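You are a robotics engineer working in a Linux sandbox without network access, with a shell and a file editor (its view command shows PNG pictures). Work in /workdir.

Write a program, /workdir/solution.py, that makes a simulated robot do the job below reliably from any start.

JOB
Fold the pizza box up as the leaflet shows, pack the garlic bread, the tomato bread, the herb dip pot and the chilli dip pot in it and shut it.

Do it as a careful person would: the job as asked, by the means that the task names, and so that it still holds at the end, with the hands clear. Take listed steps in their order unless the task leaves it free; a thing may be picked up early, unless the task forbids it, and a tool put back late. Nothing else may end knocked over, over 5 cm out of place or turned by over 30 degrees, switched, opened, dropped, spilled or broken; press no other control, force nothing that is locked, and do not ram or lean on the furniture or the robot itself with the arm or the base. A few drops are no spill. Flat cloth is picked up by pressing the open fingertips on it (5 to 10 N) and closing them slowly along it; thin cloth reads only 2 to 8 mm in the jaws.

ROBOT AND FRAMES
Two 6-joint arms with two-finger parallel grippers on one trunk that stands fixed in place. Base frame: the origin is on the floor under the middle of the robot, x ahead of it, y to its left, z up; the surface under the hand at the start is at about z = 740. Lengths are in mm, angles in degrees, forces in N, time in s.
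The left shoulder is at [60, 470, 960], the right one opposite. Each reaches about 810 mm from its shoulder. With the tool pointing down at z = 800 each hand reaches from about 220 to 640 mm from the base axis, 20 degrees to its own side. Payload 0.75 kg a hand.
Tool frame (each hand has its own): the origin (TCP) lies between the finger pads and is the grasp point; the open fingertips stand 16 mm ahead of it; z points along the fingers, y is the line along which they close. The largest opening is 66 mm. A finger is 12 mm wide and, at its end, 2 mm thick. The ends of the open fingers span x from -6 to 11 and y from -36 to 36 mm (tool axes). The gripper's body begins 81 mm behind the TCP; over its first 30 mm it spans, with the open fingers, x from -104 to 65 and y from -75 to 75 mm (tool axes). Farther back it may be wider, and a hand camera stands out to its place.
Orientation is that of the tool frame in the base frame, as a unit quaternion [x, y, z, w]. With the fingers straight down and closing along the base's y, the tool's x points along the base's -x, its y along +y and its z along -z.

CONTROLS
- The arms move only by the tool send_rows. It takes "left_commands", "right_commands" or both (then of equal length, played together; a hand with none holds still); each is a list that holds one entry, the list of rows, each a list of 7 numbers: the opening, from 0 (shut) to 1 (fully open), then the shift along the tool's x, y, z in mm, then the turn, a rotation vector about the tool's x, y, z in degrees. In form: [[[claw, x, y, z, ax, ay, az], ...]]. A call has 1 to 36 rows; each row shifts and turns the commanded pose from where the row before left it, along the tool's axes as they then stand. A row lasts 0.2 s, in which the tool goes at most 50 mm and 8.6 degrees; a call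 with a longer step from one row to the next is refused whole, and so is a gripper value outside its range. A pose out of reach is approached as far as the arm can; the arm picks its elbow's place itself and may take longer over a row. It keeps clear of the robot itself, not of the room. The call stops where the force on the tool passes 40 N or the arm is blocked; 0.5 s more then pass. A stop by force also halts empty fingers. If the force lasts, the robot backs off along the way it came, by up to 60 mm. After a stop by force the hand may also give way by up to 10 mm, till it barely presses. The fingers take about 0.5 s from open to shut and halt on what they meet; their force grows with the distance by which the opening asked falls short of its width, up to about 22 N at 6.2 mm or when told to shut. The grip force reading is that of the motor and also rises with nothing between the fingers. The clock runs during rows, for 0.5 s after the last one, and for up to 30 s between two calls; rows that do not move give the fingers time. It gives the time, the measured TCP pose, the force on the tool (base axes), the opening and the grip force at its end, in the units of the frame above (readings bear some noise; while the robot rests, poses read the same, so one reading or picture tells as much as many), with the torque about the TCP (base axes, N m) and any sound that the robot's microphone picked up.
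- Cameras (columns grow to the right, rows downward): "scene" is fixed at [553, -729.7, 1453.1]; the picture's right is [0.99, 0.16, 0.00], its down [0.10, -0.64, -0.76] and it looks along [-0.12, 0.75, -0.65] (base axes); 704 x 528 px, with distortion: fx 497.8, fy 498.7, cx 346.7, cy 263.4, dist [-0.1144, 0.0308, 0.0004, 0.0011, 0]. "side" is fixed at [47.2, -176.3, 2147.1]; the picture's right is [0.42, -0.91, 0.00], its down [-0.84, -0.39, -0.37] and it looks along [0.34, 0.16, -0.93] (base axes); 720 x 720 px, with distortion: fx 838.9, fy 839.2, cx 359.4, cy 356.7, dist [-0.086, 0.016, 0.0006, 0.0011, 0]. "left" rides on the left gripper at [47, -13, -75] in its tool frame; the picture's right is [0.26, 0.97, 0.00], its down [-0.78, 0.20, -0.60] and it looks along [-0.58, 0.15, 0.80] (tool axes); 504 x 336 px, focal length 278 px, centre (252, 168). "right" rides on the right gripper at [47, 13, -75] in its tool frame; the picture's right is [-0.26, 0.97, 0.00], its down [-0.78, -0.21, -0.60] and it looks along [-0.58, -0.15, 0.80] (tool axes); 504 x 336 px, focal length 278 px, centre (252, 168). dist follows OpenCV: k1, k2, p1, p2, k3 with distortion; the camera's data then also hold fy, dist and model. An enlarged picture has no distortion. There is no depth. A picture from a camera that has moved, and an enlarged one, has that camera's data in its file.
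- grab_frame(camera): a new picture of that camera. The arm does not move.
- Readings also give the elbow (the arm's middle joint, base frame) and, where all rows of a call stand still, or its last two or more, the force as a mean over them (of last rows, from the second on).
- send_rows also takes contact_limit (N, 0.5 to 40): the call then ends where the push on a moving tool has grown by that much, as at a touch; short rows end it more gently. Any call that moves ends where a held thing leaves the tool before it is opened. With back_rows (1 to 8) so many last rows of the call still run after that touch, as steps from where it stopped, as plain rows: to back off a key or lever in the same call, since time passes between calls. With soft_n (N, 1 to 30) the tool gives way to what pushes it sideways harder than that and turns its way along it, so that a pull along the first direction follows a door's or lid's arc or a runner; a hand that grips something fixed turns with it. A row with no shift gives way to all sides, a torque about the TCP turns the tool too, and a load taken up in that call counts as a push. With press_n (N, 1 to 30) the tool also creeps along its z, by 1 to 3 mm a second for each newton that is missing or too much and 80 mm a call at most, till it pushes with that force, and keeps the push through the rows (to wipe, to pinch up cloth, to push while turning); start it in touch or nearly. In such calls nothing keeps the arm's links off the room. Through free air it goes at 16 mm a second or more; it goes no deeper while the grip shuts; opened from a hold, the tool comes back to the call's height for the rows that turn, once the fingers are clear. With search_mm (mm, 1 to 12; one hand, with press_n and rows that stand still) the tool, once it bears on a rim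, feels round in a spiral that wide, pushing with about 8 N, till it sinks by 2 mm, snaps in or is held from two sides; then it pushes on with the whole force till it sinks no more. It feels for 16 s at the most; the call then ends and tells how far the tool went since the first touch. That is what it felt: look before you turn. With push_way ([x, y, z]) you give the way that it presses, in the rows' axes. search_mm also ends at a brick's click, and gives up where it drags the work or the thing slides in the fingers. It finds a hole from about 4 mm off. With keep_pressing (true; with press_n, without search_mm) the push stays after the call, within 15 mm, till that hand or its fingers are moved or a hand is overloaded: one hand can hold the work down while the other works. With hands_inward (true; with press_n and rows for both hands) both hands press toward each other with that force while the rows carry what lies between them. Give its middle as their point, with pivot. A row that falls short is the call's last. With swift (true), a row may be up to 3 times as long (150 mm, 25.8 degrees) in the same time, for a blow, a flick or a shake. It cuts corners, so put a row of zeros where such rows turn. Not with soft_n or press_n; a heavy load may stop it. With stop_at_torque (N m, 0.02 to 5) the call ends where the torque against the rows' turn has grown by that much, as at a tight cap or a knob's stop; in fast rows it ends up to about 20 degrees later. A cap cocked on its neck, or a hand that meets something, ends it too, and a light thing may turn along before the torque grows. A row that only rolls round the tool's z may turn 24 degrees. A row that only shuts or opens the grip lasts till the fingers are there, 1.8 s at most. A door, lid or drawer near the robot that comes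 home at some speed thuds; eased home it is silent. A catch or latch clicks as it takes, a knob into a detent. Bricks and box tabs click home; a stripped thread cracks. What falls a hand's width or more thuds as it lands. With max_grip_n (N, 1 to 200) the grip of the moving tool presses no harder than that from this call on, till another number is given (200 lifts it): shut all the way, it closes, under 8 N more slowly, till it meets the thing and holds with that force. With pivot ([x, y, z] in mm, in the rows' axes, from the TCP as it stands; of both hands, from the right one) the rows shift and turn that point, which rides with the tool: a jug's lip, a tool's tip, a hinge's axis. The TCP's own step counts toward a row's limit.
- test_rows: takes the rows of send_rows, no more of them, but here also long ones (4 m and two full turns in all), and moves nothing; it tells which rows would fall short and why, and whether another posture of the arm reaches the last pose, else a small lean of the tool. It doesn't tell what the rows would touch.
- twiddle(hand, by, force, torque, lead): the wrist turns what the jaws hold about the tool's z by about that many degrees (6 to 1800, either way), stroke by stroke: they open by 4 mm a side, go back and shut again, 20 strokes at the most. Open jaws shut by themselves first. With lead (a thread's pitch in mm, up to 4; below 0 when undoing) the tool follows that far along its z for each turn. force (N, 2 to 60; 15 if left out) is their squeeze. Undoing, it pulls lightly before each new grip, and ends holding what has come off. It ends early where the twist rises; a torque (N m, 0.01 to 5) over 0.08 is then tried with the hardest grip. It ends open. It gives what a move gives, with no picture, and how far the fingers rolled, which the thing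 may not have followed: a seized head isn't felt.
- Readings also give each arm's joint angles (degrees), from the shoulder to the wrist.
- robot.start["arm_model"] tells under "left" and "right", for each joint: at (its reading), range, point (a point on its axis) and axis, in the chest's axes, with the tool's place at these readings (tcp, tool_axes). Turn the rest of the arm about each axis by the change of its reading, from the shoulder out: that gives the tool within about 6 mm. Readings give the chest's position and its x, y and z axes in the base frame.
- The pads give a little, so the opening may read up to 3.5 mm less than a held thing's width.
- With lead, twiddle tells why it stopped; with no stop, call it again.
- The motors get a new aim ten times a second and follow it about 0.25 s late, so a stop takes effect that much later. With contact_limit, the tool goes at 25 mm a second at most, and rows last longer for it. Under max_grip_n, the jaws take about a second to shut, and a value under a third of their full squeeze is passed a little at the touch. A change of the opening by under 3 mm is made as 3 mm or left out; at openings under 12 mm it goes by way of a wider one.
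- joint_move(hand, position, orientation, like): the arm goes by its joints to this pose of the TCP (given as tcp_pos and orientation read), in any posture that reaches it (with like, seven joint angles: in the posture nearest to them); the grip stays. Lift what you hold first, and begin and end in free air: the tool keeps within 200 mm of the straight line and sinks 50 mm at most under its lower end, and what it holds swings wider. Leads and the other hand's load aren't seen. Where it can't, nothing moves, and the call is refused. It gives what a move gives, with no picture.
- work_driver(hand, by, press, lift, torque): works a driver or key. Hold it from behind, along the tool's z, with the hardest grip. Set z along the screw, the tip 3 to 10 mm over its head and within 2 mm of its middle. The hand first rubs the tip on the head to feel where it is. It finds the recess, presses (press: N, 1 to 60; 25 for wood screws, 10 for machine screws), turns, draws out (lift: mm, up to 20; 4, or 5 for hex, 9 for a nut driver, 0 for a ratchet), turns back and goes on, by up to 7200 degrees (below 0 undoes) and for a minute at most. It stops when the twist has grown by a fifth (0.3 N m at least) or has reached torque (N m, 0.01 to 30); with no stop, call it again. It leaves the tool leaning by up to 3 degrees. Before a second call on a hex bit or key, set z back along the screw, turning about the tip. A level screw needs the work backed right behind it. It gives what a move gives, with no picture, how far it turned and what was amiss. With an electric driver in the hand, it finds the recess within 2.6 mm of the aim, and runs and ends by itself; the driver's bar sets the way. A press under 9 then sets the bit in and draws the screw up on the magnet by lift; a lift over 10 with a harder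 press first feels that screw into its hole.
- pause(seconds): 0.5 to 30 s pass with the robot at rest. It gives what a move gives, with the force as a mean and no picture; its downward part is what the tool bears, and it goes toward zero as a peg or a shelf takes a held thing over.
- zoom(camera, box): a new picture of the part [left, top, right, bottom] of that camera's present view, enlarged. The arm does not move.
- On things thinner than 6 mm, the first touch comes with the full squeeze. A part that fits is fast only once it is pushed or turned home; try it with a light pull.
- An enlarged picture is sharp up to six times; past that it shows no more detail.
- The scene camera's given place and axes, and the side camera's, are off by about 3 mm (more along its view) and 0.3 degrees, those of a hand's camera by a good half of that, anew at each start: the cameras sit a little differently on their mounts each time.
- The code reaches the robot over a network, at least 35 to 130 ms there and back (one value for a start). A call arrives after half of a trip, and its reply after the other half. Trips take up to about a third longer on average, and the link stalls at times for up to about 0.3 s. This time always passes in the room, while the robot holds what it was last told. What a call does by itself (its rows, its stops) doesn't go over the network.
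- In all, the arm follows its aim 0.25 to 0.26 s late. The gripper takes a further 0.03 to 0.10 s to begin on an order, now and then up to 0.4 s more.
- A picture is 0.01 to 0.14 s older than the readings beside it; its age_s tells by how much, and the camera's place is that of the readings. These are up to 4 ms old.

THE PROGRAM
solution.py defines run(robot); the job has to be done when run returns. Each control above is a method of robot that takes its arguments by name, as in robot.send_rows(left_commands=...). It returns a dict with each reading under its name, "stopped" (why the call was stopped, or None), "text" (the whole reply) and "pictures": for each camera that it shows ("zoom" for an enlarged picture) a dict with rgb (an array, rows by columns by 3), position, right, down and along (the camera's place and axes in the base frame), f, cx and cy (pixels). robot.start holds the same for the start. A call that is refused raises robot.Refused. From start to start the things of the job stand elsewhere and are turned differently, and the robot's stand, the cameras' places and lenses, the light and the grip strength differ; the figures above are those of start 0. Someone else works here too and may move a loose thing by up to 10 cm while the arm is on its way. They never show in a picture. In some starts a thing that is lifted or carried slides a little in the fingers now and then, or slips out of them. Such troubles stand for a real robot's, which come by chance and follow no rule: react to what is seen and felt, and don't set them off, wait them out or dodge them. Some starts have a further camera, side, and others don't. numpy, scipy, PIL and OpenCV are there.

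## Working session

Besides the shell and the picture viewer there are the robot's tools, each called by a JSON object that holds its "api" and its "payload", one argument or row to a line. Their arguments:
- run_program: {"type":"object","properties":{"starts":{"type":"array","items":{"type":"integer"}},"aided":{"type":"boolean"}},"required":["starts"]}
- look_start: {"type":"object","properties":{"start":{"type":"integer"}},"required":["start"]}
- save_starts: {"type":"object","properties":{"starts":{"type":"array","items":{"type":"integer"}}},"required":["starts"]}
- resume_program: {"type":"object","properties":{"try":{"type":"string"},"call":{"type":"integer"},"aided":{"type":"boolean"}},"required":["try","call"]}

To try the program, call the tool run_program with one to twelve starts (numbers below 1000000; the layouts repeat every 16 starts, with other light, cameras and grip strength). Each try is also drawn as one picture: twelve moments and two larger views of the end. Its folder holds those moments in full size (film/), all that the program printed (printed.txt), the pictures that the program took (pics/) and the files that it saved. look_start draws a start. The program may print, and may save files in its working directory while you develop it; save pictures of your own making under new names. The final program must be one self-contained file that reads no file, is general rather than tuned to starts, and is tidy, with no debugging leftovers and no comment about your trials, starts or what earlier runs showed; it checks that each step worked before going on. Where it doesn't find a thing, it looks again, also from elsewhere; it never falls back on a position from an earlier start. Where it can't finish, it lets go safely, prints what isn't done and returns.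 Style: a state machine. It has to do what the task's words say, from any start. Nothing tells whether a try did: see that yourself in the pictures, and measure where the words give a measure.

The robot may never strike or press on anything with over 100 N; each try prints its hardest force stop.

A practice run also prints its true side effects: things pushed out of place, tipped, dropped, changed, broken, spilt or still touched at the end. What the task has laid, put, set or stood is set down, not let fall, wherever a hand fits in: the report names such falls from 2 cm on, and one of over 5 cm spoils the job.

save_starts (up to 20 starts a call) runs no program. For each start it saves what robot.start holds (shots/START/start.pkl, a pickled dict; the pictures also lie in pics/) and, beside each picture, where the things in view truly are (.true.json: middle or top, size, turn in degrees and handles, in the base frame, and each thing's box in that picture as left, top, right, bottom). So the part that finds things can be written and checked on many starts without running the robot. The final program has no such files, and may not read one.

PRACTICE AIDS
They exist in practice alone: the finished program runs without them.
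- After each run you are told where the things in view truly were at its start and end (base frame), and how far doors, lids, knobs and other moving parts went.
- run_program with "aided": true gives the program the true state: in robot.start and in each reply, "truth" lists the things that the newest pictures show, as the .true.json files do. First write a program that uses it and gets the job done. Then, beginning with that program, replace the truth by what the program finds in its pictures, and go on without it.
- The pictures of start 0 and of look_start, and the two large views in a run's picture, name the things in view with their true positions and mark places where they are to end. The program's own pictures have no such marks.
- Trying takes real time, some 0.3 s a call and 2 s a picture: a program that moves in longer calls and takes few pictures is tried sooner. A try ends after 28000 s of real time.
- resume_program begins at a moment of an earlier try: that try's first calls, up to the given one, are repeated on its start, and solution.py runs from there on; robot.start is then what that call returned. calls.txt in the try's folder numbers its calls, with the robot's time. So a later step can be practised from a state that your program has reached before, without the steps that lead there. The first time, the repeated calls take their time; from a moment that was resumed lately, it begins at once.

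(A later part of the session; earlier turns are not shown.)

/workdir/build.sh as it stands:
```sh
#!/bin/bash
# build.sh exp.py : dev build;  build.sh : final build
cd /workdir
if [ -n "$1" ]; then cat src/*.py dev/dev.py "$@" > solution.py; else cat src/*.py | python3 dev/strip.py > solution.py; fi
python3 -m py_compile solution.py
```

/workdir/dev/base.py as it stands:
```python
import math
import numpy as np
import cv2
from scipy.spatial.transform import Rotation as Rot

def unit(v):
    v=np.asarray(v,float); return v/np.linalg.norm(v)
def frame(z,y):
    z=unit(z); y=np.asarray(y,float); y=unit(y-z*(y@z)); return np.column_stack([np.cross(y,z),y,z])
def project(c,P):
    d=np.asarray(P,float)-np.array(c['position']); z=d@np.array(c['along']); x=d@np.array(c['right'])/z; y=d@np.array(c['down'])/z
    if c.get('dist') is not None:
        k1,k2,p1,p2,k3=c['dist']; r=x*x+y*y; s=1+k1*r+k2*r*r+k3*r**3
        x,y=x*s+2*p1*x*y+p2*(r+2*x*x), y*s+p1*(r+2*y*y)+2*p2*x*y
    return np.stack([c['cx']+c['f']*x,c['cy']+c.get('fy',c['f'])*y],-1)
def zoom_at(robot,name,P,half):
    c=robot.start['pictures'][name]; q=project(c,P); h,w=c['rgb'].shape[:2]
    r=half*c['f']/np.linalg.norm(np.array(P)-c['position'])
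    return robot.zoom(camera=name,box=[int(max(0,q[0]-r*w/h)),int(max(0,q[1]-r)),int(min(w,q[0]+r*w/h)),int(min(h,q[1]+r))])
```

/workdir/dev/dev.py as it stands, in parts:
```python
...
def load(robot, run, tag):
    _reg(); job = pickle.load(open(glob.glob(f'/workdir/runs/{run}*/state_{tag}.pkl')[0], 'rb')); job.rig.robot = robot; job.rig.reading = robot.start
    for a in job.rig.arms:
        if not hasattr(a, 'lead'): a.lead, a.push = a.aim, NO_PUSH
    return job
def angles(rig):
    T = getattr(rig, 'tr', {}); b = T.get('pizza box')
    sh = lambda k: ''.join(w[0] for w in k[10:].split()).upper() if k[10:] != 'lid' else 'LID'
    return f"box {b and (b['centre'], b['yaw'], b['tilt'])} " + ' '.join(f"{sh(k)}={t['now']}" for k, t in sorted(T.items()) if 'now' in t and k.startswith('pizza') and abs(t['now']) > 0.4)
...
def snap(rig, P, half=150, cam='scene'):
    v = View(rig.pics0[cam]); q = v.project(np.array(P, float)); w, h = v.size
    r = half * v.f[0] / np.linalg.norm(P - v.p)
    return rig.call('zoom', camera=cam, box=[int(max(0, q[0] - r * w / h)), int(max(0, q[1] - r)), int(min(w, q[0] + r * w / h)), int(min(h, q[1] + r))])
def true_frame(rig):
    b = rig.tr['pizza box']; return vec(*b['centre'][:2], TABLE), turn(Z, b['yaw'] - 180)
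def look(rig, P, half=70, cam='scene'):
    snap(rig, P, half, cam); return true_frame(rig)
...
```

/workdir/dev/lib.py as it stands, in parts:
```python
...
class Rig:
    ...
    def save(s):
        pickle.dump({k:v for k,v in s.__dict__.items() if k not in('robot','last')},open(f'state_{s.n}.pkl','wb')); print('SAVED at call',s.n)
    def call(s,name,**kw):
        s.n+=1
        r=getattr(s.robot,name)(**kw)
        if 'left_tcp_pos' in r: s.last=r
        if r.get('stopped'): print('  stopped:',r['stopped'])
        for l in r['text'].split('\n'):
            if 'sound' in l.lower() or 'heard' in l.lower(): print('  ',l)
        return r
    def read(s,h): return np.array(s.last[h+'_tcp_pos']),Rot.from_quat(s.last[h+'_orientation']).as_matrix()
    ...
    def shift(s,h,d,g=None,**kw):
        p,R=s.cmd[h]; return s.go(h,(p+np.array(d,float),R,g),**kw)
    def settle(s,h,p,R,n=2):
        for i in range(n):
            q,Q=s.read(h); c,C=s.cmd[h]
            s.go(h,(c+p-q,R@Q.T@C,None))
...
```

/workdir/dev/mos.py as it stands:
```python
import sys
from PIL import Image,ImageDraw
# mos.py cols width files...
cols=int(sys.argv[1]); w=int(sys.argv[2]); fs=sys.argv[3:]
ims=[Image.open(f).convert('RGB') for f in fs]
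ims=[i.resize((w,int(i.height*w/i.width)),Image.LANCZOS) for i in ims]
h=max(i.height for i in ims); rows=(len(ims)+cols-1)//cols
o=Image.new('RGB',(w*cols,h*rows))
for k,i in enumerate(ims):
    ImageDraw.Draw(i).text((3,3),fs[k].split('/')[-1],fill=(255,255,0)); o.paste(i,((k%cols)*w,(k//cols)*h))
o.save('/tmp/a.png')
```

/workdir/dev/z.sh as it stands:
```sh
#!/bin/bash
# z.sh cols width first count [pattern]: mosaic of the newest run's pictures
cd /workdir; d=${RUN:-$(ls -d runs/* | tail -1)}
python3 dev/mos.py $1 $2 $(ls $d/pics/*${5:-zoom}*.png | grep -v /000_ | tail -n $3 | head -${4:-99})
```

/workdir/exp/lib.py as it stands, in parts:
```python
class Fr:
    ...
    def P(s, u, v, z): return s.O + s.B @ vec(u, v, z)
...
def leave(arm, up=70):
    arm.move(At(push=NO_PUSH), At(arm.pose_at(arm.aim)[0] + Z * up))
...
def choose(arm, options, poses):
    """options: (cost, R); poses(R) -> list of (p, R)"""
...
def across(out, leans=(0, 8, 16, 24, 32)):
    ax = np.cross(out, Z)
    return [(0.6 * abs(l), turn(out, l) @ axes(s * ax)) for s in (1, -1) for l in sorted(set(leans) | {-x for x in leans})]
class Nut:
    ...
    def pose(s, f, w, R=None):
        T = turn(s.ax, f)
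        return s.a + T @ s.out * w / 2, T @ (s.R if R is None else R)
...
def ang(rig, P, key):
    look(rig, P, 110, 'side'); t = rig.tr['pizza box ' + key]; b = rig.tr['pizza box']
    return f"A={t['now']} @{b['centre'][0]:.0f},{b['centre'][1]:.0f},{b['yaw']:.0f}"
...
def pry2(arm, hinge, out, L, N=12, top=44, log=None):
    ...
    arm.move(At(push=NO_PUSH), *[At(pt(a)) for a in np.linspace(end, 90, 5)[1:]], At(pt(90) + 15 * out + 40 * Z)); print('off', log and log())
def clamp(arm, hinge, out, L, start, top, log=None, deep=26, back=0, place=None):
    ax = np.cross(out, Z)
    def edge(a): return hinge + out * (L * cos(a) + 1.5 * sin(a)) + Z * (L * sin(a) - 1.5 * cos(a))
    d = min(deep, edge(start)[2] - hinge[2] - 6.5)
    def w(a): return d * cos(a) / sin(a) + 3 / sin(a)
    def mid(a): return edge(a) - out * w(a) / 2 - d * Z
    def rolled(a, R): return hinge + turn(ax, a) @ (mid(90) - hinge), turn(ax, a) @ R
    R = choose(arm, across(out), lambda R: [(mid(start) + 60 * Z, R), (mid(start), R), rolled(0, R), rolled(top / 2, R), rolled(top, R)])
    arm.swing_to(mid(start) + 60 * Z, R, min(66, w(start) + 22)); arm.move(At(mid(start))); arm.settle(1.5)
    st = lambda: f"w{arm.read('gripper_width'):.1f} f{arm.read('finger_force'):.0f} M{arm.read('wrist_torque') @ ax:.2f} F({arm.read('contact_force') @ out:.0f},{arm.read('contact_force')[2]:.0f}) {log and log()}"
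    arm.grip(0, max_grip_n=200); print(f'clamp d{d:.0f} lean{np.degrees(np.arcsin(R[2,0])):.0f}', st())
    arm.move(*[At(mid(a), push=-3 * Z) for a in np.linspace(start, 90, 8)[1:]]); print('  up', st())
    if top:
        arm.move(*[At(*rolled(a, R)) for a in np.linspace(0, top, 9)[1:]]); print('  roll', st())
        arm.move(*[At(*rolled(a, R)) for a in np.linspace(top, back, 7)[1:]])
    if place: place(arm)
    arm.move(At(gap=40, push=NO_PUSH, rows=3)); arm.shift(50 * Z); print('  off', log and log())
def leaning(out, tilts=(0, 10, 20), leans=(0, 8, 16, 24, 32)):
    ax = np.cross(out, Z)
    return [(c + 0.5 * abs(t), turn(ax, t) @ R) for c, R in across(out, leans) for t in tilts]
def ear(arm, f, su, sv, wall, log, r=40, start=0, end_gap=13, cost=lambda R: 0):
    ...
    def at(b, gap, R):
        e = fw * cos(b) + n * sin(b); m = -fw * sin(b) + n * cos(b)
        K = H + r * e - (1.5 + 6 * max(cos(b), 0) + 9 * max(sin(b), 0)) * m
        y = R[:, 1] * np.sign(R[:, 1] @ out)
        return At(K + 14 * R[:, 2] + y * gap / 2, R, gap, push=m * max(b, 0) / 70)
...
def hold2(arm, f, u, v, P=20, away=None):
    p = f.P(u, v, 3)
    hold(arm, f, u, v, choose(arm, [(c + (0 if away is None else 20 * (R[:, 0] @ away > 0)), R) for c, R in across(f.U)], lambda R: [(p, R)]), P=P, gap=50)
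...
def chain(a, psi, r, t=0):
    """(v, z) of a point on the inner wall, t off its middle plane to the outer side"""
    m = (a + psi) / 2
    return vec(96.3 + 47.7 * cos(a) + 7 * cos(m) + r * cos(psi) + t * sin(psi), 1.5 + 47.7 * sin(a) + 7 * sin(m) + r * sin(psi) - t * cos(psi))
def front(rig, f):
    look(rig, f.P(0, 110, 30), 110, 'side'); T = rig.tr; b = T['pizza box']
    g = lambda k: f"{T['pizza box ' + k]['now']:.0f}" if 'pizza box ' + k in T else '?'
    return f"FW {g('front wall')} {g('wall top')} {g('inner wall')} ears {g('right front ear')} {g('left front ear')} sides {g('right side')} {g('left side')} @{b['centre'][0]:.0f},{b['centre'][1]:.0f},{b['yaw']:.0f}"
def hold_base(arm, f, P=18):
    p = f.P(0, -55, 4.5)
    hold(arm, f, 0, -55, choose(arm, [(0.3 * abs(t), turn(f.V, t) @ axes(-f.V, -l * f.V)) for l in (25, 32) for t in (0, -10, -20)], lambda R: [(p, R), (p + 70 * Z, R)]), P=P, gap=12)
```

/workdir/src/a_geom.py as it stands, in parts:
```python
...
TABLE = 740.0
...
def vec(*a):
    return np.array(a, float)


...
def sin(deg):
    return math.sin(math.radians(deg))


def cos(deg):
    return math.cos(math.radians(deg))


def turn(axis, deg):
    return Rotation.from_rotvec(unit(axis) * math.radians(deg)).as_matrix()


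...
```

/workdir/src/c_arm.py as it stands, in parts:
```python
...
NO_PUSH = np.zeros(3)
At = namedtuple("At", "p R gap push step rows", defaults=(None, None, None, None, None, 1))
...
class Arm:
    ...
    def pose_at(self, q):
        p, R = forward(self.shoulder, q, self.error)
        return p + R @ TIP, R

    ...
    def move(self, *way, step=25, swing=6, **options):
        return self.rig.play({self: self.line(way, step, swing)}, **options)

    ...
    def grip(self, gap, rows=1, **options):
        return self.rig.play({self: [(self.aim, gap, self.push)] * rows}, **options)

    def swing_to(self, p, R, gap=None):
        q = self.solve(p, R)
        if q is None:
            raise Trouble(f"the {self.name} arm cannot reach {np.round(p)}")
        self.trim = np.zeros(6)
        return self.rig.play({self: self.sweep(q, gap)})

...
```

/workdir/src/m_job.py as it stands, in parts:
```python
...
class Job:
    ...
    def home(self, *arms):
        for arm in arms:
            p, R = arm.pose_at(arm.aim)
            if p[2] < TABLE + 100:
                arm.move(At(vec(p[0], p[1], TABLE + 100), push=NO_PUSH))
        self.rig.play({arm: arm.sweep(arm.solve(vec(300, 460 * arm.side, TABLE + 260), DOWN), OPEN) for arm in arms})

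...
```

{"api": "resume_program", "payload": {
  "try": "026_start0",
  "call": 213,
  "aided": true
}}

```text
start 0: the program ran to its end; ended at 381 s after 68 calls; force stops 3, the hardest at 46 N; side effects: none; picture: runs/027_start0/film.png
truly, at the start (base frame, mm): pizza box middle [421.0, 93.0, 741.0], turned 170.0 degrees; garlic bread middle [545.0, 350.0, 750.0], turned -57.0 degrees; pizza box inside top [421.0, 91.0, 743.0], turned 170.0 degrees; tomato bread middle [670.0, 433.0, 750.0], turned -63.0 degrees; herb dip pot middle [491.0, -306.0, 751.0], turned -114.0 degrees; chilli dip pot middle [623.0, -308.0, 751.0], turned -76.0 degrees; pizza box right front ear middle [328.0, 233.0, 741.0], turned to -0.0 degrees (shut 90.0, open 0.0); pizza box front wall middle [441.0, 212.0, 741.0], turned to -0.0 degrees (shut 90.0, open 0.0); pizza box wall top middle [446.0, 239.0, 741.0], turned to -0.0 degrees (shut 90.0, open 0.0); pizza box inner wall middle [450.0, 265.0, 741.0], turned to 0.0 degrees (shut 90.0, open 0.0); pizza box right side middle [307.0, 112.0, 741.0], turned to 0.0 degrees (shut 90.0, open 0.0); pizza box lid middle [382.0, -140.0, 741.0], turned to 0.0 degrees (shut 90.0, open 0.0); pizza box right lid wing middle [277.0, -126.0, 741.0], turned to 0.0 degrees (shut 90.0, open 0.0); pizza box back wall middle [401.0, -26.0, 741.0], turned to -0.0 degrees (shut 90.0, open 0.0); pizza box right back ear middle [287.0, -7.0, 741.0], turned to 0.0 degrees (shut 90.0, open 0.0); pizza box lid flap middle [364.0, -250.0, 741.0], turned to 0.0 degrees (shut 90.0, open 0.0)
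truly, at the end (base frame, mm): pizza box middle [366.0, 87.0, 741.0], turned 175.0 degrees; garlic bread middle [545.0, 350.0, 750.0], turned -57.0 degrees; pizza box inside top [365.0, 86.0, 743.0], turned 175.0 degrees; tomato bread middle [670.0, 433.0, 750.0], turned -63.0 degrees; herb dip pot middle [491.0, -306.0, 751.0], turned -114.0 degrees; chilli dip pot middle [623.0, -308.0, 751.0], turned -76.0 degrees; pump barrel middle [405.0, -492.0, 794.0], turned -90.0 degrees; pump plunger middle [405.0, -438.0, 811.0], turned -90.0 degrees; pump barrel middle [405.0, -382.0, 794.0], turned -90.0 degrees; pump plunger middle [405.0, -548.0, 811.0], turned -90.0 degrees; pizza box inner wall middle [374.0, 194.0, 810.0], turned to 28.6 degrees (shut 90.0, open 0.0); pizza box wall top middle [375.0, 207.0, 787.0], turned to 32.8 degrees (shut 90.0, open 0.0); pizza box lid flap middle [337.0, -259.0, 742.0], turned to 0.2 degrees (shut 90.0, open 0.0); pizza box right front ear middle [297.0, 184.0, 776.0], turned to 95.1 degrees (shut 90.0, open 0.0); pizza box front wall middle [375.0, 195.0, 763.0], turned to 60.8 degrees (shut 90.0, open 0.0); sauce jar middle [570.0, -545.0, 780.0], turned -93.0 degrees
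truly, parts that move: pizza box right front ear turns from 90 (shut) to 0 (open) degrees: -0 at the start, -1 to 171 on the way, 95.1 at the end; pizza box front wall turns from 90 (shut) to 0 (open) degrees: -0 at the start, -2.8 to 107.8 on the way, 60.8 at the end; pizza box wall top turns from 90 (shut) to 0 (open) degrees: -0 at the start, -0.2 to 67.8 on the way, 32.8 at the end; pizza box inner wall turns from 90 (shut) to 0 (open) degrees: 0 at the start, -0.1 to 55.1 on the way, 28.6 at the end; pizza box right side turns from 90 (shut) to 0 (open) degrees: 0 at the start, 0 to 87.7 on the way, 63.6 at the end; pizza box lid turns from 90 (shut) to 0 (open) degrees: 0 at the start, 0 to 0.3 on the way, 0.1 at the end; pizza box right lid wing turns from 90 (shut) to 0 (open) degrees: 0 at the start, 0 to 0.2 on the way, 0.2 at the end; pizza box back wall turns from 90 (shut) to 0 (open) degrees: -0 at the start, -0.2 to 1.3 on the way, 0 at the end
lean 0.0 q [-31.4  27.5 115.6   1.1  36.4 -29.8]
w66 f0 M0.58 F(-2,23) tip(0.4,-0.4) | w62 f10 M-0.11 F(-0,26) tip(3.3,-0.4) | w62 | w62 | w61 | w52 | w48 | w48 f11 M-0.29 F(6,24) tip(12.8,0.2) | FW -0 20 31 ears 88 84 sides 70 70 @368,113,176
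rest FW -0 6 13 ears 88 84 sides 70 70 @368,98,175
[232 324.9] hold r [  2.7 -55.6   5.2] miss [ 2.7 -0.6  2.2] F [ 4.   7.1 20.7] w 12.0 0.4 box ([369.0, 99.0, 741.0], 175.0, 0) IW=13.0 LBE=90.3 LFE=84.0 LS=70.1 RBE=92.8 RFE=88.2 RS=69.6 WT=5.9
[196.5  16.7] 8.68104073579245 34.61686500804173
clamp 28.0 FW -0 3 18 ears 88 84 sides 70 70 @369,99,175
20 6.7 [ 1.7 -3.7 -5.8] FW 12 19 31 ears 88 84 sides 70 70 @369,98,175
45 2.5 [ 1.4 -0.8 -6.7] FW 33 20 30 ears 88 84 sides 70 70 @369,98,175
70 2.0 [-4.9  5.9 -2.5] FW 64 11 16 ears 88 84 sides 70 70 @369,98,175
88 2.8 [-6.3  7.1  2.5] FW 90 4 4 ears 91 91 sides 70 70 @369,98,175
off FW 43 9 15 ears 91 91 sides 70 70 @369,98,175
SAVED front call 252 t 350.2
behind FW 43 9 15 ears 91 91 sides 70 70 @369,98,175
(80, 105, 50, 2) [-0.3  2.1  0.5] 49.8 0.1 [-3.2  3.6  0.4] FW 79 11 18 ears 91 91 sides 70 70 @369,98,175
(90, 150, 66, 3) [-0.3 -2.2  2. ] 66.1 0.0 [-4.2  2.8  5.5] FW 96 20 31 ears 108 108 sides 70 70 @369,98,175
(90, 180, 60, 4) [-0.2 -0.6  6.9] 60.5 1.3 [-4.3  3.2 16.8] FW 97 25 45 ears 116 116 sides 73 74 @369,98,175
  STOP 360.6 stopped in row 4 (left hand): the force on the tool passed its limit at 40 N (the readings are from after the stop); the commanded pose is now the mea
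(90, 210, None, 5) [ 0.1 -3.3 21.9] 39.8 0.5 [0.3 0.9 1.9] FW 96 25 51 ears 119 117 sides 74 75 @369,98,175
  STOP 363.1 stopped in row 6 (left hand): the force on the tool passed its limit at 42 N (the readings are from after the stop); the commanded pose is now the mea
(90, 240, None, 5) [  1.2 -10.   35.5] 41.2 3.6 [ 1.3 -0.6 -0.9] FW 96 23 53 ears 117 117 sides 74 74 @369,97,175
  STOP 365.9 stopped in row 7 (left hand): the force on the tool passed its limit at 46 N (the readings are from after the stop); the commanded pose is now the mea
(90, 255, None, 4) [  5.6 -15.   37.9] 29.1 4.5 [ 0.7 -0.6  2.1] FW 100 25 48 ears 132 132 sides 70 70 @372,93,175
squeeze 0.0 FW 107 44 28 ears 152 152 sides 66 66 @375,88,174
off FW 61 33 29 ears 96 96 sides 64 64 @366,87,175
SAVED locked call 281 t 380.7
```

```bash
cd /workdir && dev/z.sh 4 360 10 8
```

```text
(no output)
```

View /tmp/a.png

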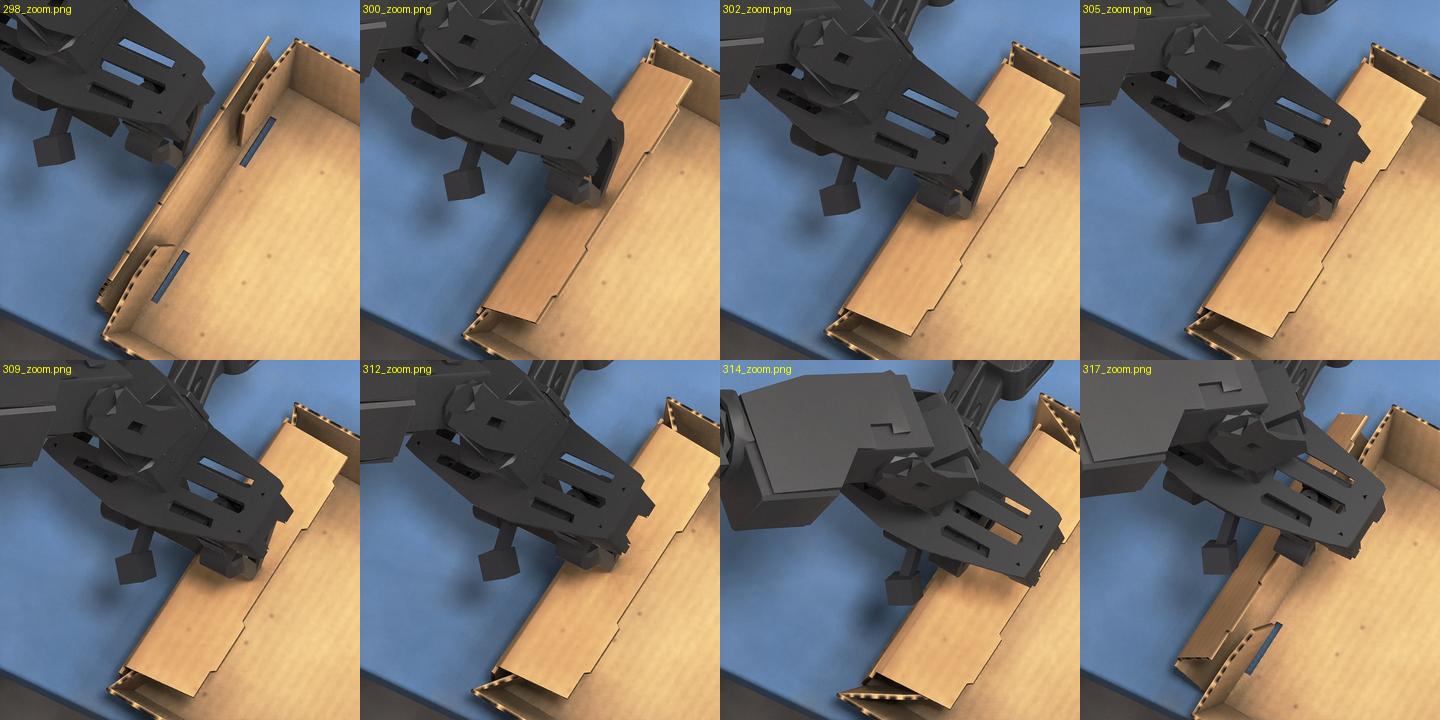

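```bash
cd /workdir && cat >> exp/lib.py <<'EOF'
def nudge(arm, f, s, v, log, to=97):
    out = s * f.U; h = f.P(s * 91.5, v, 1.5)
    def pt(a): return h + out * (48 * cos(a) + 1.5) + Z * 34 - out * 20
    R = choose(arm, across(out), lambda R: [(pt(55), R), (pt(to), R), (pt(55) + 50 * Z, R)])
    arm.swing_to(pt(55) + 50 * Z, R, 40); arm.move(At(pt(55)), At(pt(to), step=6)); a = log()
    arm.move(At(pt(60), step=1.5)); arm.shift(50 * Z); print('nudged', a, '->', log())
def roll_over(L, f, log, fw=87):
    rig = L.rig; log()
    a0=rig.tr['pizza box front wall']['now']; ps0=a0+rig.tr['pizza box wall top']['now']+rig.tr['pizza box inner wall']['now']
    R=choose(L,across(f.V),lambda R:[(f.P(0,150,80),R),(f.P(0,90,20),R)])
    R=turn(f.U,-15)@R; y=R[:,1]*np.sign(R[:,1]@f.V)
    def st(a,ps,gap=None,F=0,dv=0):
        if ps<=105: e=chain(a,ps,47.7,1.5)+vec(6+dv,-12)
        else: e=chain(a,ps,33,2.5)+vec(2*sin(ps),0)
        if gap is None: gap=min(66,(98.5-e[0])/(y@f.V))
        return At(f.P(0,*e)+y*gap/2,R,gap,push=F*(-sin(ps)*f.V+cos(ps)*Z))
    L.swing_to(st(a0,ps0,50,0,10).p+50*Z,R,50); L.move(st(a0,ps0,50,0,10))
    for way in ([(a0,ps0,50),(65,85,50,1),(78,105,50,1),(80,120,60,2),(82,135,66,2),(fw-3,150,66,2)],[(fw-2,165,66,3),(fw,180,60,4)],[(fw,195,48,4),(fw,210,None,5)],[(90,225,None,5),(90,240,None,5)],[(90,255,None,4)]):
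        stop=L.move(*[st(*x) for x in way],step=6); print(way[-1],L.pose()[0]@f.B-st(*way[-1]).p@f.B,L.read('gripper_width'),L.read('finger_force'),L.read('contact_force')@f.B,log())
        if stop: return
    L.move(At(f.P(0,93,20),turn(f.U,15)@R,0,NO_PUSH,rows=4),At(rows=3)); print('squeeze',L.read('gripper_width'),log())
    L.grip(40,3); L.shift(70*Z); print('off',log())
EOF
cat > exp/e13.py <<'EOF'
def run(robot):
    job=load(robot,'027','front'); rig=job.rig; L,Rt=job.left,job.right
    f=Fr(*look(rig,job.origin,150,'side')); log=lambda: front(rig,f)
    L.shift(30*Z)
    for s in (-1,1): nudge(L,f,s,45,log); L.shift(30*Z)
    roll_over(L,f,log)
    leave(L);leave(Rt); job.home(L,Rt); look(rig,f.O,170,'scene'); look(rig,f.O,170,'side'); save(job,'locked')
EOF
./build.sh exp/lib.py exp/e13.py
```

```text
(no output)
```

{"api": "resume_program", "payload": {
  "try": "027_start0",
  "call": 252,
  "aided": true
}}

```text
start 0: the program ran to its end; ended at 399 s after 35 calls; force stops 1, the hardest at 47 N; side effects: none; picture: runs/028_start0/film.png
truly, at the start (base frame, mm): pizza box middle [421.0, 93.0, 741.0], turned 170.0 degrees; garlic bread middle [545.0, 350.0, 750.0], turned -57.0 degrees; pizza box inside top [421.0, 91.0, 743.0], turned 170.0 degrees; tomato bread middle [670.0, 433.0, 750.0], turned -63.0 degrees; herb dip pot middle [491.0, -306.0, 751.0], turned -114.0 degrees; chilli dip pot middle [623.0, -308.0, 751.0], turned -76.0 degrees; pizza box right front ear middle [328.0, 233.0, 741.0], turned to -0.0 degrees (shut 90.0, open 0.0); pizza box front wall middle [441.0, 212.0, 741.0], turned to -0.0 degrees (shut 90.0, open 0.0); pizza box wall top middle [446.0, 239.0, 741.0], turned to -0.0 degrees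 (shut 90.0, open 0.0); pizza box inner wall middle [450.0, 265.0, 741.0], turned to 0.0 degrees (shut 90.0, open 0.0); pizza box right side middle [307.0, 112.0, 741.0], turned to 0.0 degrees (shut 90.0, open 0.0); pizza box lid middle [382.0, -140.0, 741.0], turned to 0.0 degrees (shut 90.0, open 0.0); pizza box right lid wing middle [277.0, -126.0, 741.0], turned to 0.0 degrees (shut 90.0, open 0.0); pizza box back wall middle [401.0, -26.0, 741.0], turned to -0.0 degrees (shut 90.0, open 0.0); pizza box right back ear middle [287.0, -7.0, 741.0], turned to 0.0 degrees (shut 90.0, open 0.0); pizza box lid flap middle [364.0, -250.0, 741.0], turned to 0.0 degrees (shut 90.0, open 0.0)
truly, at the end (base frame, mm): pizza box middle [369.0, 98.0, 741.0], turned 175.0 degrees; garlic bread middle [545.0, 350.0, 750.0], turned -57.0 degrees; pizza box inside top [369.0, 96.0, 743.0], turned 175.0 degrees; tomato bread middle [670.0, 433.0, 750.0], turned -63.0 degrees; herb dip pot middle [491.0, -306.0, 751.0], turned -114.0 degrees; chilli dip pot middle [623.0, -308.0, 751.0], turned -76.0 degrees; pump barrel middle [405.0, -492.0, 794.0], turned -90.0 degrees; pump plunger middle [405.0, -438.0, 811.0], turned -90.0 degrees; pump barrel middle [405.0, -382.0, 794.0], turned -90.0 degrees; pump plunger middle [405.0, -548.0, 811.0], turned -90.0 degrees; pizza box inner wall middle [380.0, 225.0, 810.0], turned to 23.7 degrees (shut 90.0, open 0.0); pizza box wall top middle [380.0, 224.0, 783.0], turned to 13.3 degrees (shut 90.0, open 0.0); pizza box lid flap middle [340.0, -248.0, 742.0], turned to 0.2 degrees (shut 90.0, open 0.0); pizza box right front ear middle [305.0, 196.0, 774.0], turned to 90.9 degrees (shut 90.0, open 0.0); pizza box front wall middle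 [378.0, 208.0, 761.0], turned to 53.7 degrees (shut 90.0, open 0.0); sauce jar middle [570.0, -545.0, 780.0], turned -93.0 degrees
truly, parts that move: pizza box right front ear turns from 90 (shut) to 0 (open) degrees: -0 at the start, -0 to 123 on the way, 90.9 at the end; pizza box front wall turns from 90 (shut) to 0 (open) degrees: -0 at the start, -2.8 to 96.8 on the way, 53.7 at the end; pizza box wall top turns from 90 (shut) to 0 (open) degrees: -0 at the start, -0 to 30.3 on the way, 13.3 at the end; pizza box inner wall turns from 90 (shut) to 0 (open) degrees: 0 at the start, -0.1 to 46.9 on the way, 23.7 at the end; pizza box right side turns from 90 (shut) to 0 (open) degrees: 0 at the start, 0 to 90.2 on the way, 69.9 at the end; pizza box lid turns from 90 (shut) to 0 (open) degrees: 0 at the start, -0.1 to 0 on the way, -0.1 at the end; pizza box right lid wing turns from 90 (shut) to 0 (open) degrees: 0 at the start, 0 to 0 on the way, 0 at the end; pizza box back wall turns from 90 (shut) to 0 (open) degrees: -0 at the start, -0 to 1.2 on the way, 0 at the end
nudged FW 43 9 15 ears 91 91 sides 90 70 @369,98,175 -> FW 43 9 15 ears 91 ? sides 70 70 @369,98,175
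nudged FW 43 9 15 ears 91 91 sides 70 92 @369,98,175 -> FW 43 9 15 ears ? 91 sides 70 70 @369,98,175
(84, 150, 66, 2) [ 3.2 -0.3  4. ] 66.1 0.1 [-4.5  2.3  4.8] FW 95 17 26 ears 104 104 sides 70 70 @369,98,175
(87, 180, 60, 4) [3.1 3.2 7.5] 60.5 1.6 [-3.   3.6 13.4] FW 97 25 41 ears 115 115 sides 73 73 @369,98,175
(87, 210, None, 5) [ 3.7  0.3 20.4] 38.1 1.1 [-12.3   9.9  33.4] FW 97 28 47 ears 119 119 sides 75 75 @369,98,175
  STOP 388.0 stopped in row 3 (left hand): the force on the tool passed its limit at 47 N (the readings are from after the stop); the commanded pose is now the mea
(90, 240, None, 5) [ 3.5 -3.  34. ] 37.8 0.2 [-1.9  1.4  3.2] FW 96 30 47 ears 121 120 sides 75 76 @369,98,175
SAVED locked call 287 t 398.8
```

```bash
cd /workdir && python3 - <<'EOF'
s=open('exp/lib.py').read()
s=s.replace("deep=26, back=0, place=None):","deep=26, back=0, place=None, during=None):")
s=s.replace("print('  roll', st())\n","print('  roll', st())\n        if during: during(lambda a: At(*rolled(a, R)))\n")
s=s.replace("; print(f'clamp d{d:.0f} lean{np.degrees(np.arcsin(R[2,0])):.0f}', st())","").replace("; print('  up', st())","")
open('exp/lib.py','w').write(s)
EOF
cat > exp/e14.py <<'EOF'
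def run(robot):
    job=load(robot,'025','walls'); rig=job.rig; L,Rt=job.left,job.right
    def wait(t):
        def g(at):
            print('hold',t)
            for _ in range(int(np.ceil(t/30))): rig.call('pause',seconds=min(t,30))
        return g
    def rock(n):
        def g(at):
            print('rock',n)
            for _ in range(n): L.move(at(24),at(0),at(24),at(48),swing=8)
        return g
    for s,key,plan in ((-1,'right side',(wait(5),wait(15),wait(60))),(1,'left side',(rock(2),rock(6),wait(30)))):
        for during in plan:
            f=Fr(*look(rig,job.origin,150,'side')); log=lambda: ang(rig,f.P(s*91.5,20,3),key)
            clamp(L,f.P(s*91.5,20,1.5),s*f.U,48,rig.tr['pizza box '+key]['now'],48,log,during=during)
        rig.call('pause',seconds=30); print('later',log())
    job.home(L); save(job,'walls')
EOF
./build.sh exp/lib.py exp/e14.py
```

```text
(no output)
```

{"api": "resume_program", "payload": {
  "try": "025_start0",
  "call": 145,
  "aided": true
}}

```text
start 0: the program crashed; ended at 210 s after 1 calls; force stops 0; side effects: none; picture: runs/029_start0/film.png
truly, at the start (base frame, mm): pizza box middle [421.0, 93.0, 741.0], turned 170.0 degrees; garlic bread middle [545.0, 350.0, 750.0], turned -57.0 degrees; pizza box inside top [421.0, 91.0, 743.0], turned 170.0 degrees; tomato bread middle [670.0, 433.0, 750.0], turned -63.0 degrees; herb dip pot middle [491.0, -306.0, 751.0], turned -114.0 degrees; chilli dip pot middle [623.0, -308.0, 751.0], turned -76.0 degrees; pizza box right front ear middle [328.0, 233.0, 741.0], turned to -0.0 degrees (shut 90.0, open 0.0); pizza box front wall middle [441.0, 212.0, 741.0], turned to -0.0 degrees (shut 90.0, open 0.0); pizza box wall top middle [446.0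, 239.0, 741.0], turned to -0.0 degrees (shut 90.0, open 0.0); pizza box inner wall middle [450.0, 265.0, 741.0], turned to 0.0 degrees (shut 90.0, open 0.0); pizza box right side middle [307.0, 112.0, 741.0], turned to 0.0 degrees (shut 90.0, open 0.0); pizza box lid middle [382.0, -140.0, 741.0], turned to 0.0 degrees (shut 90.0, open 0.0); pizza box right lid wing middle [277.0, -126.0, 741.0], turned to 0.0 degrees (shut 90.0, open 0.0); pizza box back wall middle [401.0, -26.0, 741.0], turned to -0.0 degrees (shut 90.0, open 0.0); pizza box right back ear middle [287.0, -7.0, 741.0], turned to 0.0 degrees (shut 90.0, open 0.0); pizza box lid flap middle [364.0, -250.0, 741.0], turned to 0.0 degrees (shut 90.0, open 0.0)
truly, at the end (base frame, mm): pizza box middle [371.0, 111.0, 742.0], turned 176.0 degrees; garlic bread middle [545.0, 350.0, 750.0], turned -57.0 degrees; pizza box inside top [371.0, 110.0, 743.0], turned 176.0 degrees; tomato bread middle [670.0, 433.0, 750.0], turned -63.0 degrees; herb dip pot middle [491.0, -306.0, 751.0], turned -114.0 degrees; chilli dip pot middle [623.0, -308.0, 751.0], turned -76.0 degrees; pump barrel middle [405.0, -492.0, 794.0], turned -90.0 degrees; pump plunger middle [405.0, -438.0, 811.0], turned -90.0 degrees; pump barrel middle [405.0, -382.0, 794.0], turned -90.0 degrees; pump plunger middle [405.0, -548.0, 811.0], turned -90.0 degrees; pizza box right front ear middle [278.0, 240.0, 764.0], turned to -1.0 degrees (shut 90.0, open 0.0); pizza box inner wall middle [382.0, 286.0, 742.0], turned to -0.0 degrees (shut 90.0, open 0.0); pizza box wall top middle [380.0, 259.0, 742.0], turned to -0.1 degrees (shut 90.0, open 0.0); pizza box lid flap middle [349.0, -235.0, 742.0], turned to 0.2 degrees (shut 90.0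, open 0.0); pizza box front wall middle [378.0, 232.0, 742.0], turned to 0.2 degrees (shut 90.0, open 0.0); sauce jar middle [570.0, -545.0, 780.0], turned -93.0 degrees
truly, parts that move: pizza box right front ear turns from 90 (shut) to 0 (open) degrees: -0 at the start, -1 to -0 on the way, -1 at the end; pizza box front wall turns from 90 (shut) to 0 (open) degrees: -0 at the start, -0 to 0.2 on the way, 0.2 at the end; pizza box wall top turns from 90 (shut) to 0 (open) degrees: -0 at the start, -0.1 to -0 on the way, -0.1 at the end; pizza box inner wall turns from 90 (shut) to 0 (open) degrees: 0 at the start, 0 to 0 on the way, -0 at the end; pizza box right side turns from 90 (shut) to 0 (open) degrees: 0 at the start, 0 to 0 on the way, 0 at the end; pizza box lid turns from 90 (shut) to 0 (open) degrees: 0 at the start, 0 to 0 on the way, 0 at the end; pizza box right lid wing turns from 90 (shut) to 0 (open) degrees: 0 at the start, 0 to 0 on the way, 0 at the end; pizza box back wall turns from 90 (shut) to 0 (open) degrees: -0 at the start, -0 to -0 on the way, -0 at the end
Traceback (most recent call last):
  File "solution.py", line 885, in run
    clamp(L,f.P(s*91.5,20,1.5),s*f.U,48,rig.tr['pizza box '+key]['now'],48,log,during=during)
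                                        ~~~~~~^^^^^^^^^^^^^^^^^^
KeyError: 'pizza box right side'
```

```bash
cd /workdir && sed -i "s/            clamp(L,f.P/            log(); clamp(L,f.P/" exp/e14.py && ./build.sh exp/lib.py exp/e14.py
```

```text
(no output)
```

{"api": "resume_program", "payload": {
  "try": "025_start0",
  "call": 145,
  "aided": true
}}

```text
start 0: the program crashed; ended at 210 s after 2 calls; force stops 0; side effects: none; picture: runs/030_start0/film.png
truly, at the start (base frame, mm): pizza box middle [421.0, 93.0, 741.0], turned 170.0 degrees; garlic bread middle [545.0, 350.0, 750.0], turned -57.0 degrees; pizza box inside top [421.0, 91.0, 743.0], turned 170.0 degrees; tomato bread middle [670.0, 433.0, 750.0], turned -63.0 degrees; herb dip pot middle [491.0, -306.0, 751.0], turned -114.0 degrees; chilli dip pot middle [623.0, -308.0, 751.0], turned -76.0 degrees; pizza box right front ear middle [328.0, 233.0, 741.0], turned to -0.0 degrees (shut 90.0, open 0.0); pizza box front wall middle [441.0, 212.0, 741.0], turned to -0.0 degrees (shut 90.0, open 0.0); pizza box wall top middle [446.0, 239.0, 741.0], turned to -0.0 degrees (shut 90.0, open 0.0); pizza box inner wall middle [450.0, 265.0, 741.0], turned to 0.0 degrees (shut 90.0, open 0.0); pizza box right side middle [307.0, 112.0, 741.0], turned to 0.0 degrees (shut 90.0, open 0.0); pizza box lid middle [382.0, -140.0, 741.0], turned to 0.0 degrees (shut 90.0, open 0.0); pizza box right lid wing middle [277.0, -126.0, 741.0], turned to 0.0 degrees (shut 90.0, open 0.0); pizza box back wall middle [401.0, -26.0, 741.0], turned to -0.0 degrees (shut 90.0, open 0.0); pizza box right back ear middle [287.0, -7.0, 741.0], turned to 0.0 degrees (shut 90.0, open 0.0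); pizza box lid flap middle [364.0, -250.0, 741.0], turned to 0.0 degrees (shut 90.0, open 0.0)
truly, at the end (base frame, mm): pizza box middle [371.0, 111.0, 742.0], turned 176.0 degrees; garlic bread middle [545.0, 350.0, 750.0], turned -57.0 degrees; pizza box inside top [371.0, 110.0, 743.0], turned 176.0 degrees; tomato bread middle [670.0, 433.0, 750.0], turned -63.0 degrees; herb dip pot middle [491.0, -306.0, 751.0], turned -114.0 degrees; chilli dip pot middle [623.0, -308.0, 751.0], turned -76.0 degrees; pump barrel middle [405.0, -492.0, 794.0], turned -90.0 degrees; pump plunger middle [405.0, -438.0, 811.0], turned -90.0 degrees; pump barrel middle [405.0, -382.0, 794.0], turned -90.0 degrees; pump plunger middle [405.0, -548.0, 811.0], turned -90.0 degrees; pizza box right front ear middle [278.0, 240.0, 764.0], turned to -1.0 degrees (shut 90.0, open 0.0); pizza box inner wall middle [382.0, 286.0, 742.0], turned to -0.0 degrees (shut 90.0, open 0.0); pizza box wall top middle [380.0, 259.0, 742.0], turned to -0.1 degrees (shut 90.0, open 0.0); pizza box lid flap middle [349.0, -235.0, 742.0], turned to 0.2 degrees (shut 90.0, open 0.0); pizza box front wall middle [378.0, 232.0, 742.0], turned to 0.2 degrees (shut 90.0, open 0.0); sauce jar middle [570.0, -545.0, 780.0], turned -93.0 degrees
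truly, parts that move: pizza box right front ear turns from 90 (shut) to 0 (open) degrees: -0 at the start, -1 to -0 on the way, -1 at the end; pizza box front wall turns from 90 (shut) to 0 (open) degrees: -0 at the start, -0 to 0.2 on the way, 0.2 at the end; pizza box wall top turns from 90 (shut) to 0 (open) degrees: -0 at the start, -0.1 to -0 on the way, -0.1 at the end; pizza box inner wall turns from 90 (shut) to 0 (open) degrees: 0 at the start, 0 to 0 on the way, -0 at the end; pizza box right side turns from 90 (shut) to 0 (open) degrees: 0 at the start, 0 to 0 on the way, 0 at the end; pizza box lid turns from 90 (shut) to 0 (open) degrees: 0 at the start, 0 to 0 on the way, 0 at the end; pizza box right lid wing turns from 90 (shut) to 0 (open) degrees: 0 at the start, 0 to 0 on the way, 0 at the end; pizza box back wall turns from 90 (shut) to 0 (open) degrees: -0 at the start, -0 to -0 on the way, -0 at the end
Traceback (most recent call last):
  File "solution.py", line 885, in run
    log(); clamp(L,f.P(s*91.5,20,1.5),s*f.U,48,rig.tr['pizza box '+key]['now'],48,log,during=during)
    ~~~^^
  File "solution.py", line 884, in <lambda>
    f=Fr(*look(rig,job.origin,150,'side')); log=lambda: ang(rig,f.P(s*91.5,20,3),key)
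                                                        ~~~^^^^^^^^^^^^^^^^^^^^^^^^^^
  File "solution.py", line 749, in ang
    look(rig, P, 110, 'side'); t = rig.tr['pizza box ' + key]; b = rig.tr['pizza box']
                                   ~~~~~~^^^^^^^^^^^^^^^^^^^^
KeyError: 'pizza box right side'
```

```bash
cd /workdir && cat >> exp/lib.py <<'EOF'
def ang(rig, P, key):
    for cam, half in (('side', 110), ('scene', 90), ('scene', 40)):
        snap(rig, P, half, cam)
        if 'pizza box ' + key in rig.tr and 'pizza box' in rig.tr:
            t, b = rig.tr['pizza box ' + key], rig.tr['pizza box']
            return f"A={t['now']} @{b['centre'][0]:.0f},{b['centre'][1]:.0f},{b['yaw']:.0f}"
    return '?'
EOF
sed -i "s/rig.tr\['pizza box '+key\]\['now'\],48/rig.tr.get('pizza box '+key,{'now':72})['now'],48/" exp/e14.py && ./build.sh exp/lib.py exp/e14.py
```

```text
(no output)
```

{"api": "resume_program", "payload": {
  "try": "025_start0",
  "call": 145,
  "aided": true
}}

```text
start 0: the program ran to its end; ended at 524 s after 107 calls; force stops 0; side effects: none; picture: runs/031_start0/film.png
truly, at the start (base frame, mm): pizza box middle [421.0, 93.0, 741.0], turned 170.0 degrees; garlic bread middle [545.0, 350.0, 750.0], turned -57.0 degrees; pizza box inside top [421.0, 91.0, 743.0], turned 170.0 degrees; tomato bread middle [670.0, 433.0, 750.0], turned -63.0 degrees; herb dip pot middle [491.0, -306.0, 751.0], turned -114.0 degrees; chilli dip pot middle [623.0, -308.0, 751.0], turned -76.0 degrees; pizza box right front ear middle [328.0, 233.0, 741.0], turned to -0.0 degrees (shut 90.0, open 0.0); pizza box front wall middle [441.0, 212.0, 741.0], turned to -0.0 degrees (shut 90.0, open 0.0); pizza box wall top middle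 [446.0, 239.0, 741.0], turned to -0.0 degrees (shut 90.0, open 0.0); pizza box inner wall middle [450.0, 265.0, 741.0], turned to 0.0 degrees (shut 90.0, open 0.0); pizza box right side middle [307.0, 112.0, 741.0], turned to 0.0 degrees (shut 90.0, open 0.0); pizza box lid middle [382.0, -140.0, 741.0], turned to 0.0 degrees (shut 90.0, open 0.0); pizza box right lid wing middle [277.0, -126.0, 741.0], turned to 0.0 degrees (shut 90.0, open 0.0); pizza box back wall middle [401.0, -26.0, 741.0], turned to -0.0 degrees (shut 90.0, open 0.0); pizza box right back ear middle [287.0, -7.0, 741.0], turned to 0.0 degrees (shut 90.0, open 0.0); pizza box lid flap middle [364.0, -250.0, 741.0], turned to 0.0 degrees (shut 90.0, open 0.0)
truly, at the end (base frame, mm): pizza box middle [342.0, 131.0, 741.0], turned 177.0 degrees; garlic bread middle [545.0, 350.0, 750.0], turned -57.0 degrees; pizza box inside top [342.0, 130.0, 743.0], turned 177.0 degrees; tomato bread middle [670.0, 433.0, 750.0], turned -63.0 degrees; herb dip pot middle [491.0, -306.0, 751.0], turned -114.0 degrees; chilli dip pot middle [623.0, -308.0, 751.0], turned -76.0 degrees; pump barrel middle [405.0, -492.0, 794.0], turned -90.0 degrees; pump plunger middle [405.0, -438.0, 811.0], turned -90.0 degrees; pump barrel middle [405.0, -382.0, 794.0], turned -90.0 degrees; pump plunger middle [405.0, -548.0, 811.0], turned -90.0 degrees; pizza box inner wall middle [352.0, 306.0, 742.0], turned to -0.0 degrees (shut 90.0, open 0.0); pizza box right front ear middle [253.0, 259.0, 765.0], turned to -1.0 degrees (shut 90.0, open 0.0); pizza box wall top middle [350.0, 279.0, 742.0], turned to -0.1 degrees (shut 90.0, open 0.0); pizza box front wall middle [349.0, 252.0, 742.0], turned to 0.2 degrees (shut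 90.0, open 0.0); pizza box left front ear middle [444.0, 248.0, 765.0], turned to -1.1 degrees (shut 90.0, open 0.0); pizza box lid flap middle [322.0, -215.0, 742.0], turned to 0.1 degrees (shut 90.0, open 0.0)
truly, parts that move: pizza box right front ear turns from 90 (shut) to 0 (open) degrees: -0 at the start, -4.2 to -0 on the way, -1 at the end; pizza box front wall turns from 90 (shut) to 0 (open) degrees: -0 at the start, -0 to 0.4 on the way, 0.2 at the end; pizza box wall top turns from 90 (shut) to 0 (open) degrees: -0 at the start, -0.1 to -0 on the way, -0.1 at the end; pizza box inner wall turns from 90 (shut) to 0 (open) degrees: 0 at the start, 0 to 0 on the way, -0 at the end; pizza box right side turns from 90 (shut) to 0 (open) degrees: 0 at the start, 0 to 137.4 on the way, 81.1 at the end; pizza box lid turns from 90 (shut) to 0 (open) degrees: 0 at the start, 0 to 0 on the way, 0 at the end; pizza box right lid wing turns from 90 (shut) to 0 (open) degrees: 0 at the start, 0 to 0 on the way, 0 at the end; pizza box back wall turns from 90 (shut) to 0 (open) degrees: -0 at the start, -0.2 to 0.1 on the way, 0 at the end
  roll w2.2 f22 M-0.24 F(6,4) A=135.9 @365,108,176
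hold 5
  off A=80.0 @366,108,176
  roll w2.2 f22 M-0.25 F(5,3) A=136.1 @362,107,176
hold 15
  off A=81.2 @362,108,176
  roll w2.2 f22 M-0.18 F(6,5) A=136.4 @355,106,175
hold 60
  off A=81.9 @356,106,175
later A=81.9 @356,106,175
  roll w2.2 f22 M-0.17 F(1,5) A=135.1 @350,111,176
rock 2
  off A=76.8 @350,116,175
  roll w2.2 f22 M-0.25 F(1,3) A=136.0 @348,116,175
rock 6
  off A=80.1 @347,129,176
  roll w2.2 f22 M-0.19 F(2,5) A=135.9 @344,130,177
hold 30
  off A=81.6 @342,131,177
later A=81.6 @342,131,177
SAVED walls call 252 t 523.9
```

```bash
cd /workdir && python3 - <<'EOF'
s=open('exp/lib.py').read()
s=s.replace("    if place: place(arm)\n","""    if place:
        f, g = place; p, R = arm.pose_at(arm.aim); T = g.B @ f.B.T
        arm.move(At(g.O + T @ (p - f.O), T @ R, push=NO_PUSH), step=10)
""")
s+='''
def now(rig, key, default): return rig.tr.get('pizza box ' + key, {'now': default})['now']
def raise_front(job, f, log):
    rig = job.rig; L, Rt = job.left, job.right
    pry2(L,f.P(0,151,3),f.V,47.7); print('rest',log()); f=Fr(*true_frame(rig))
    psi=now(rig,'wall top',6)+now(rig,'inner wall',13)
    hold_base(Rt,f)
    e=chain(0,psi,47.7,1.5); d=e[1]-8; w=d*cos(psi)/sin(psi)+3/sin(psi)
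    def mid(a,ps,w): e=chain(a,ps,47.7,1.5); return f.P(0,e[0]-w/2,e[1]-d)
    R=choose(L,across(f.V),lambda R:[(mid(0,psi,w),R),(mid(90,100,4),R)])
    L.swing_to(mid(0,psi,w)+60*Z,R,min(66,w+20)); L.move(At(mid(0,psi,w))); L.settle(1.5); L.grip(0)
    L.move(*[At(mid(*x)) for x in ((20,45,10),(45,70,6),(70,90,3),(88,105,3))],step=6); rig.call('pause',seconds=5); print(log())
    L.move(At(mid(65,80,3)),step=8); L.grip(66,3); L.shift(40*Z); print('off',log())
    return f
'''
open('exp/lib.py','w').write(s)
EOF
cat > exp/e15.py <<'EOF'
def run(robot):
    job=load(robot,'031','walls'); rig=job.rig; L,Rt=job.left,job.right
    g=Fr(vec(385,115,TABLE),turn(Z,-4))
    for s,key in ((-1,'right side'),(1,'left side')):
        f=Fr(*look(rig,f.O if s>0 else job.origin,150,'side')); log=lambda: ang(rig,f.P(s*91.5,20,3),key)
        clamp(L,f.P(s*91.5,20,1.5),s*f.U,48,81,53,log,during=lambda at: rig.call('pause',seconds=10),place=(f,g))
    for sv,arm,other,v,nm in ((1,L,Rt,-215,'front'),(-1,Rt,L,100,'back')):
        f=Fr(*look(rig,job.origin,150,'side')); hold2(other,f,0,v,away=-sv*f.V)
        for su,key in ((-1,'right'),(1,'left')):
            ear(arm,f,su,sv,83,lambda:'',cost=lambda R: 15*(R[:,0]@f.V*sv>0),end_gap=16)
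        leave(other); job.home(L,Rt)
    f=Fr(*look(rig,job.origin,150,'side')); log=lambda: front(rig,f); print(angles(rig)); save(job,'ears')
    f=raise_front(job,f,log); save(job,'front')
    roll_over(L,f,log)
    leave(L);leave(Rt); job.home(L,Rt); look(rig,f.O,170,'scene'); look(rig,f.O,170,'side'); save(job,'locked')
EOF
./build.sh exp/lib.py exp/e15.py
```

```text
(no output)
```

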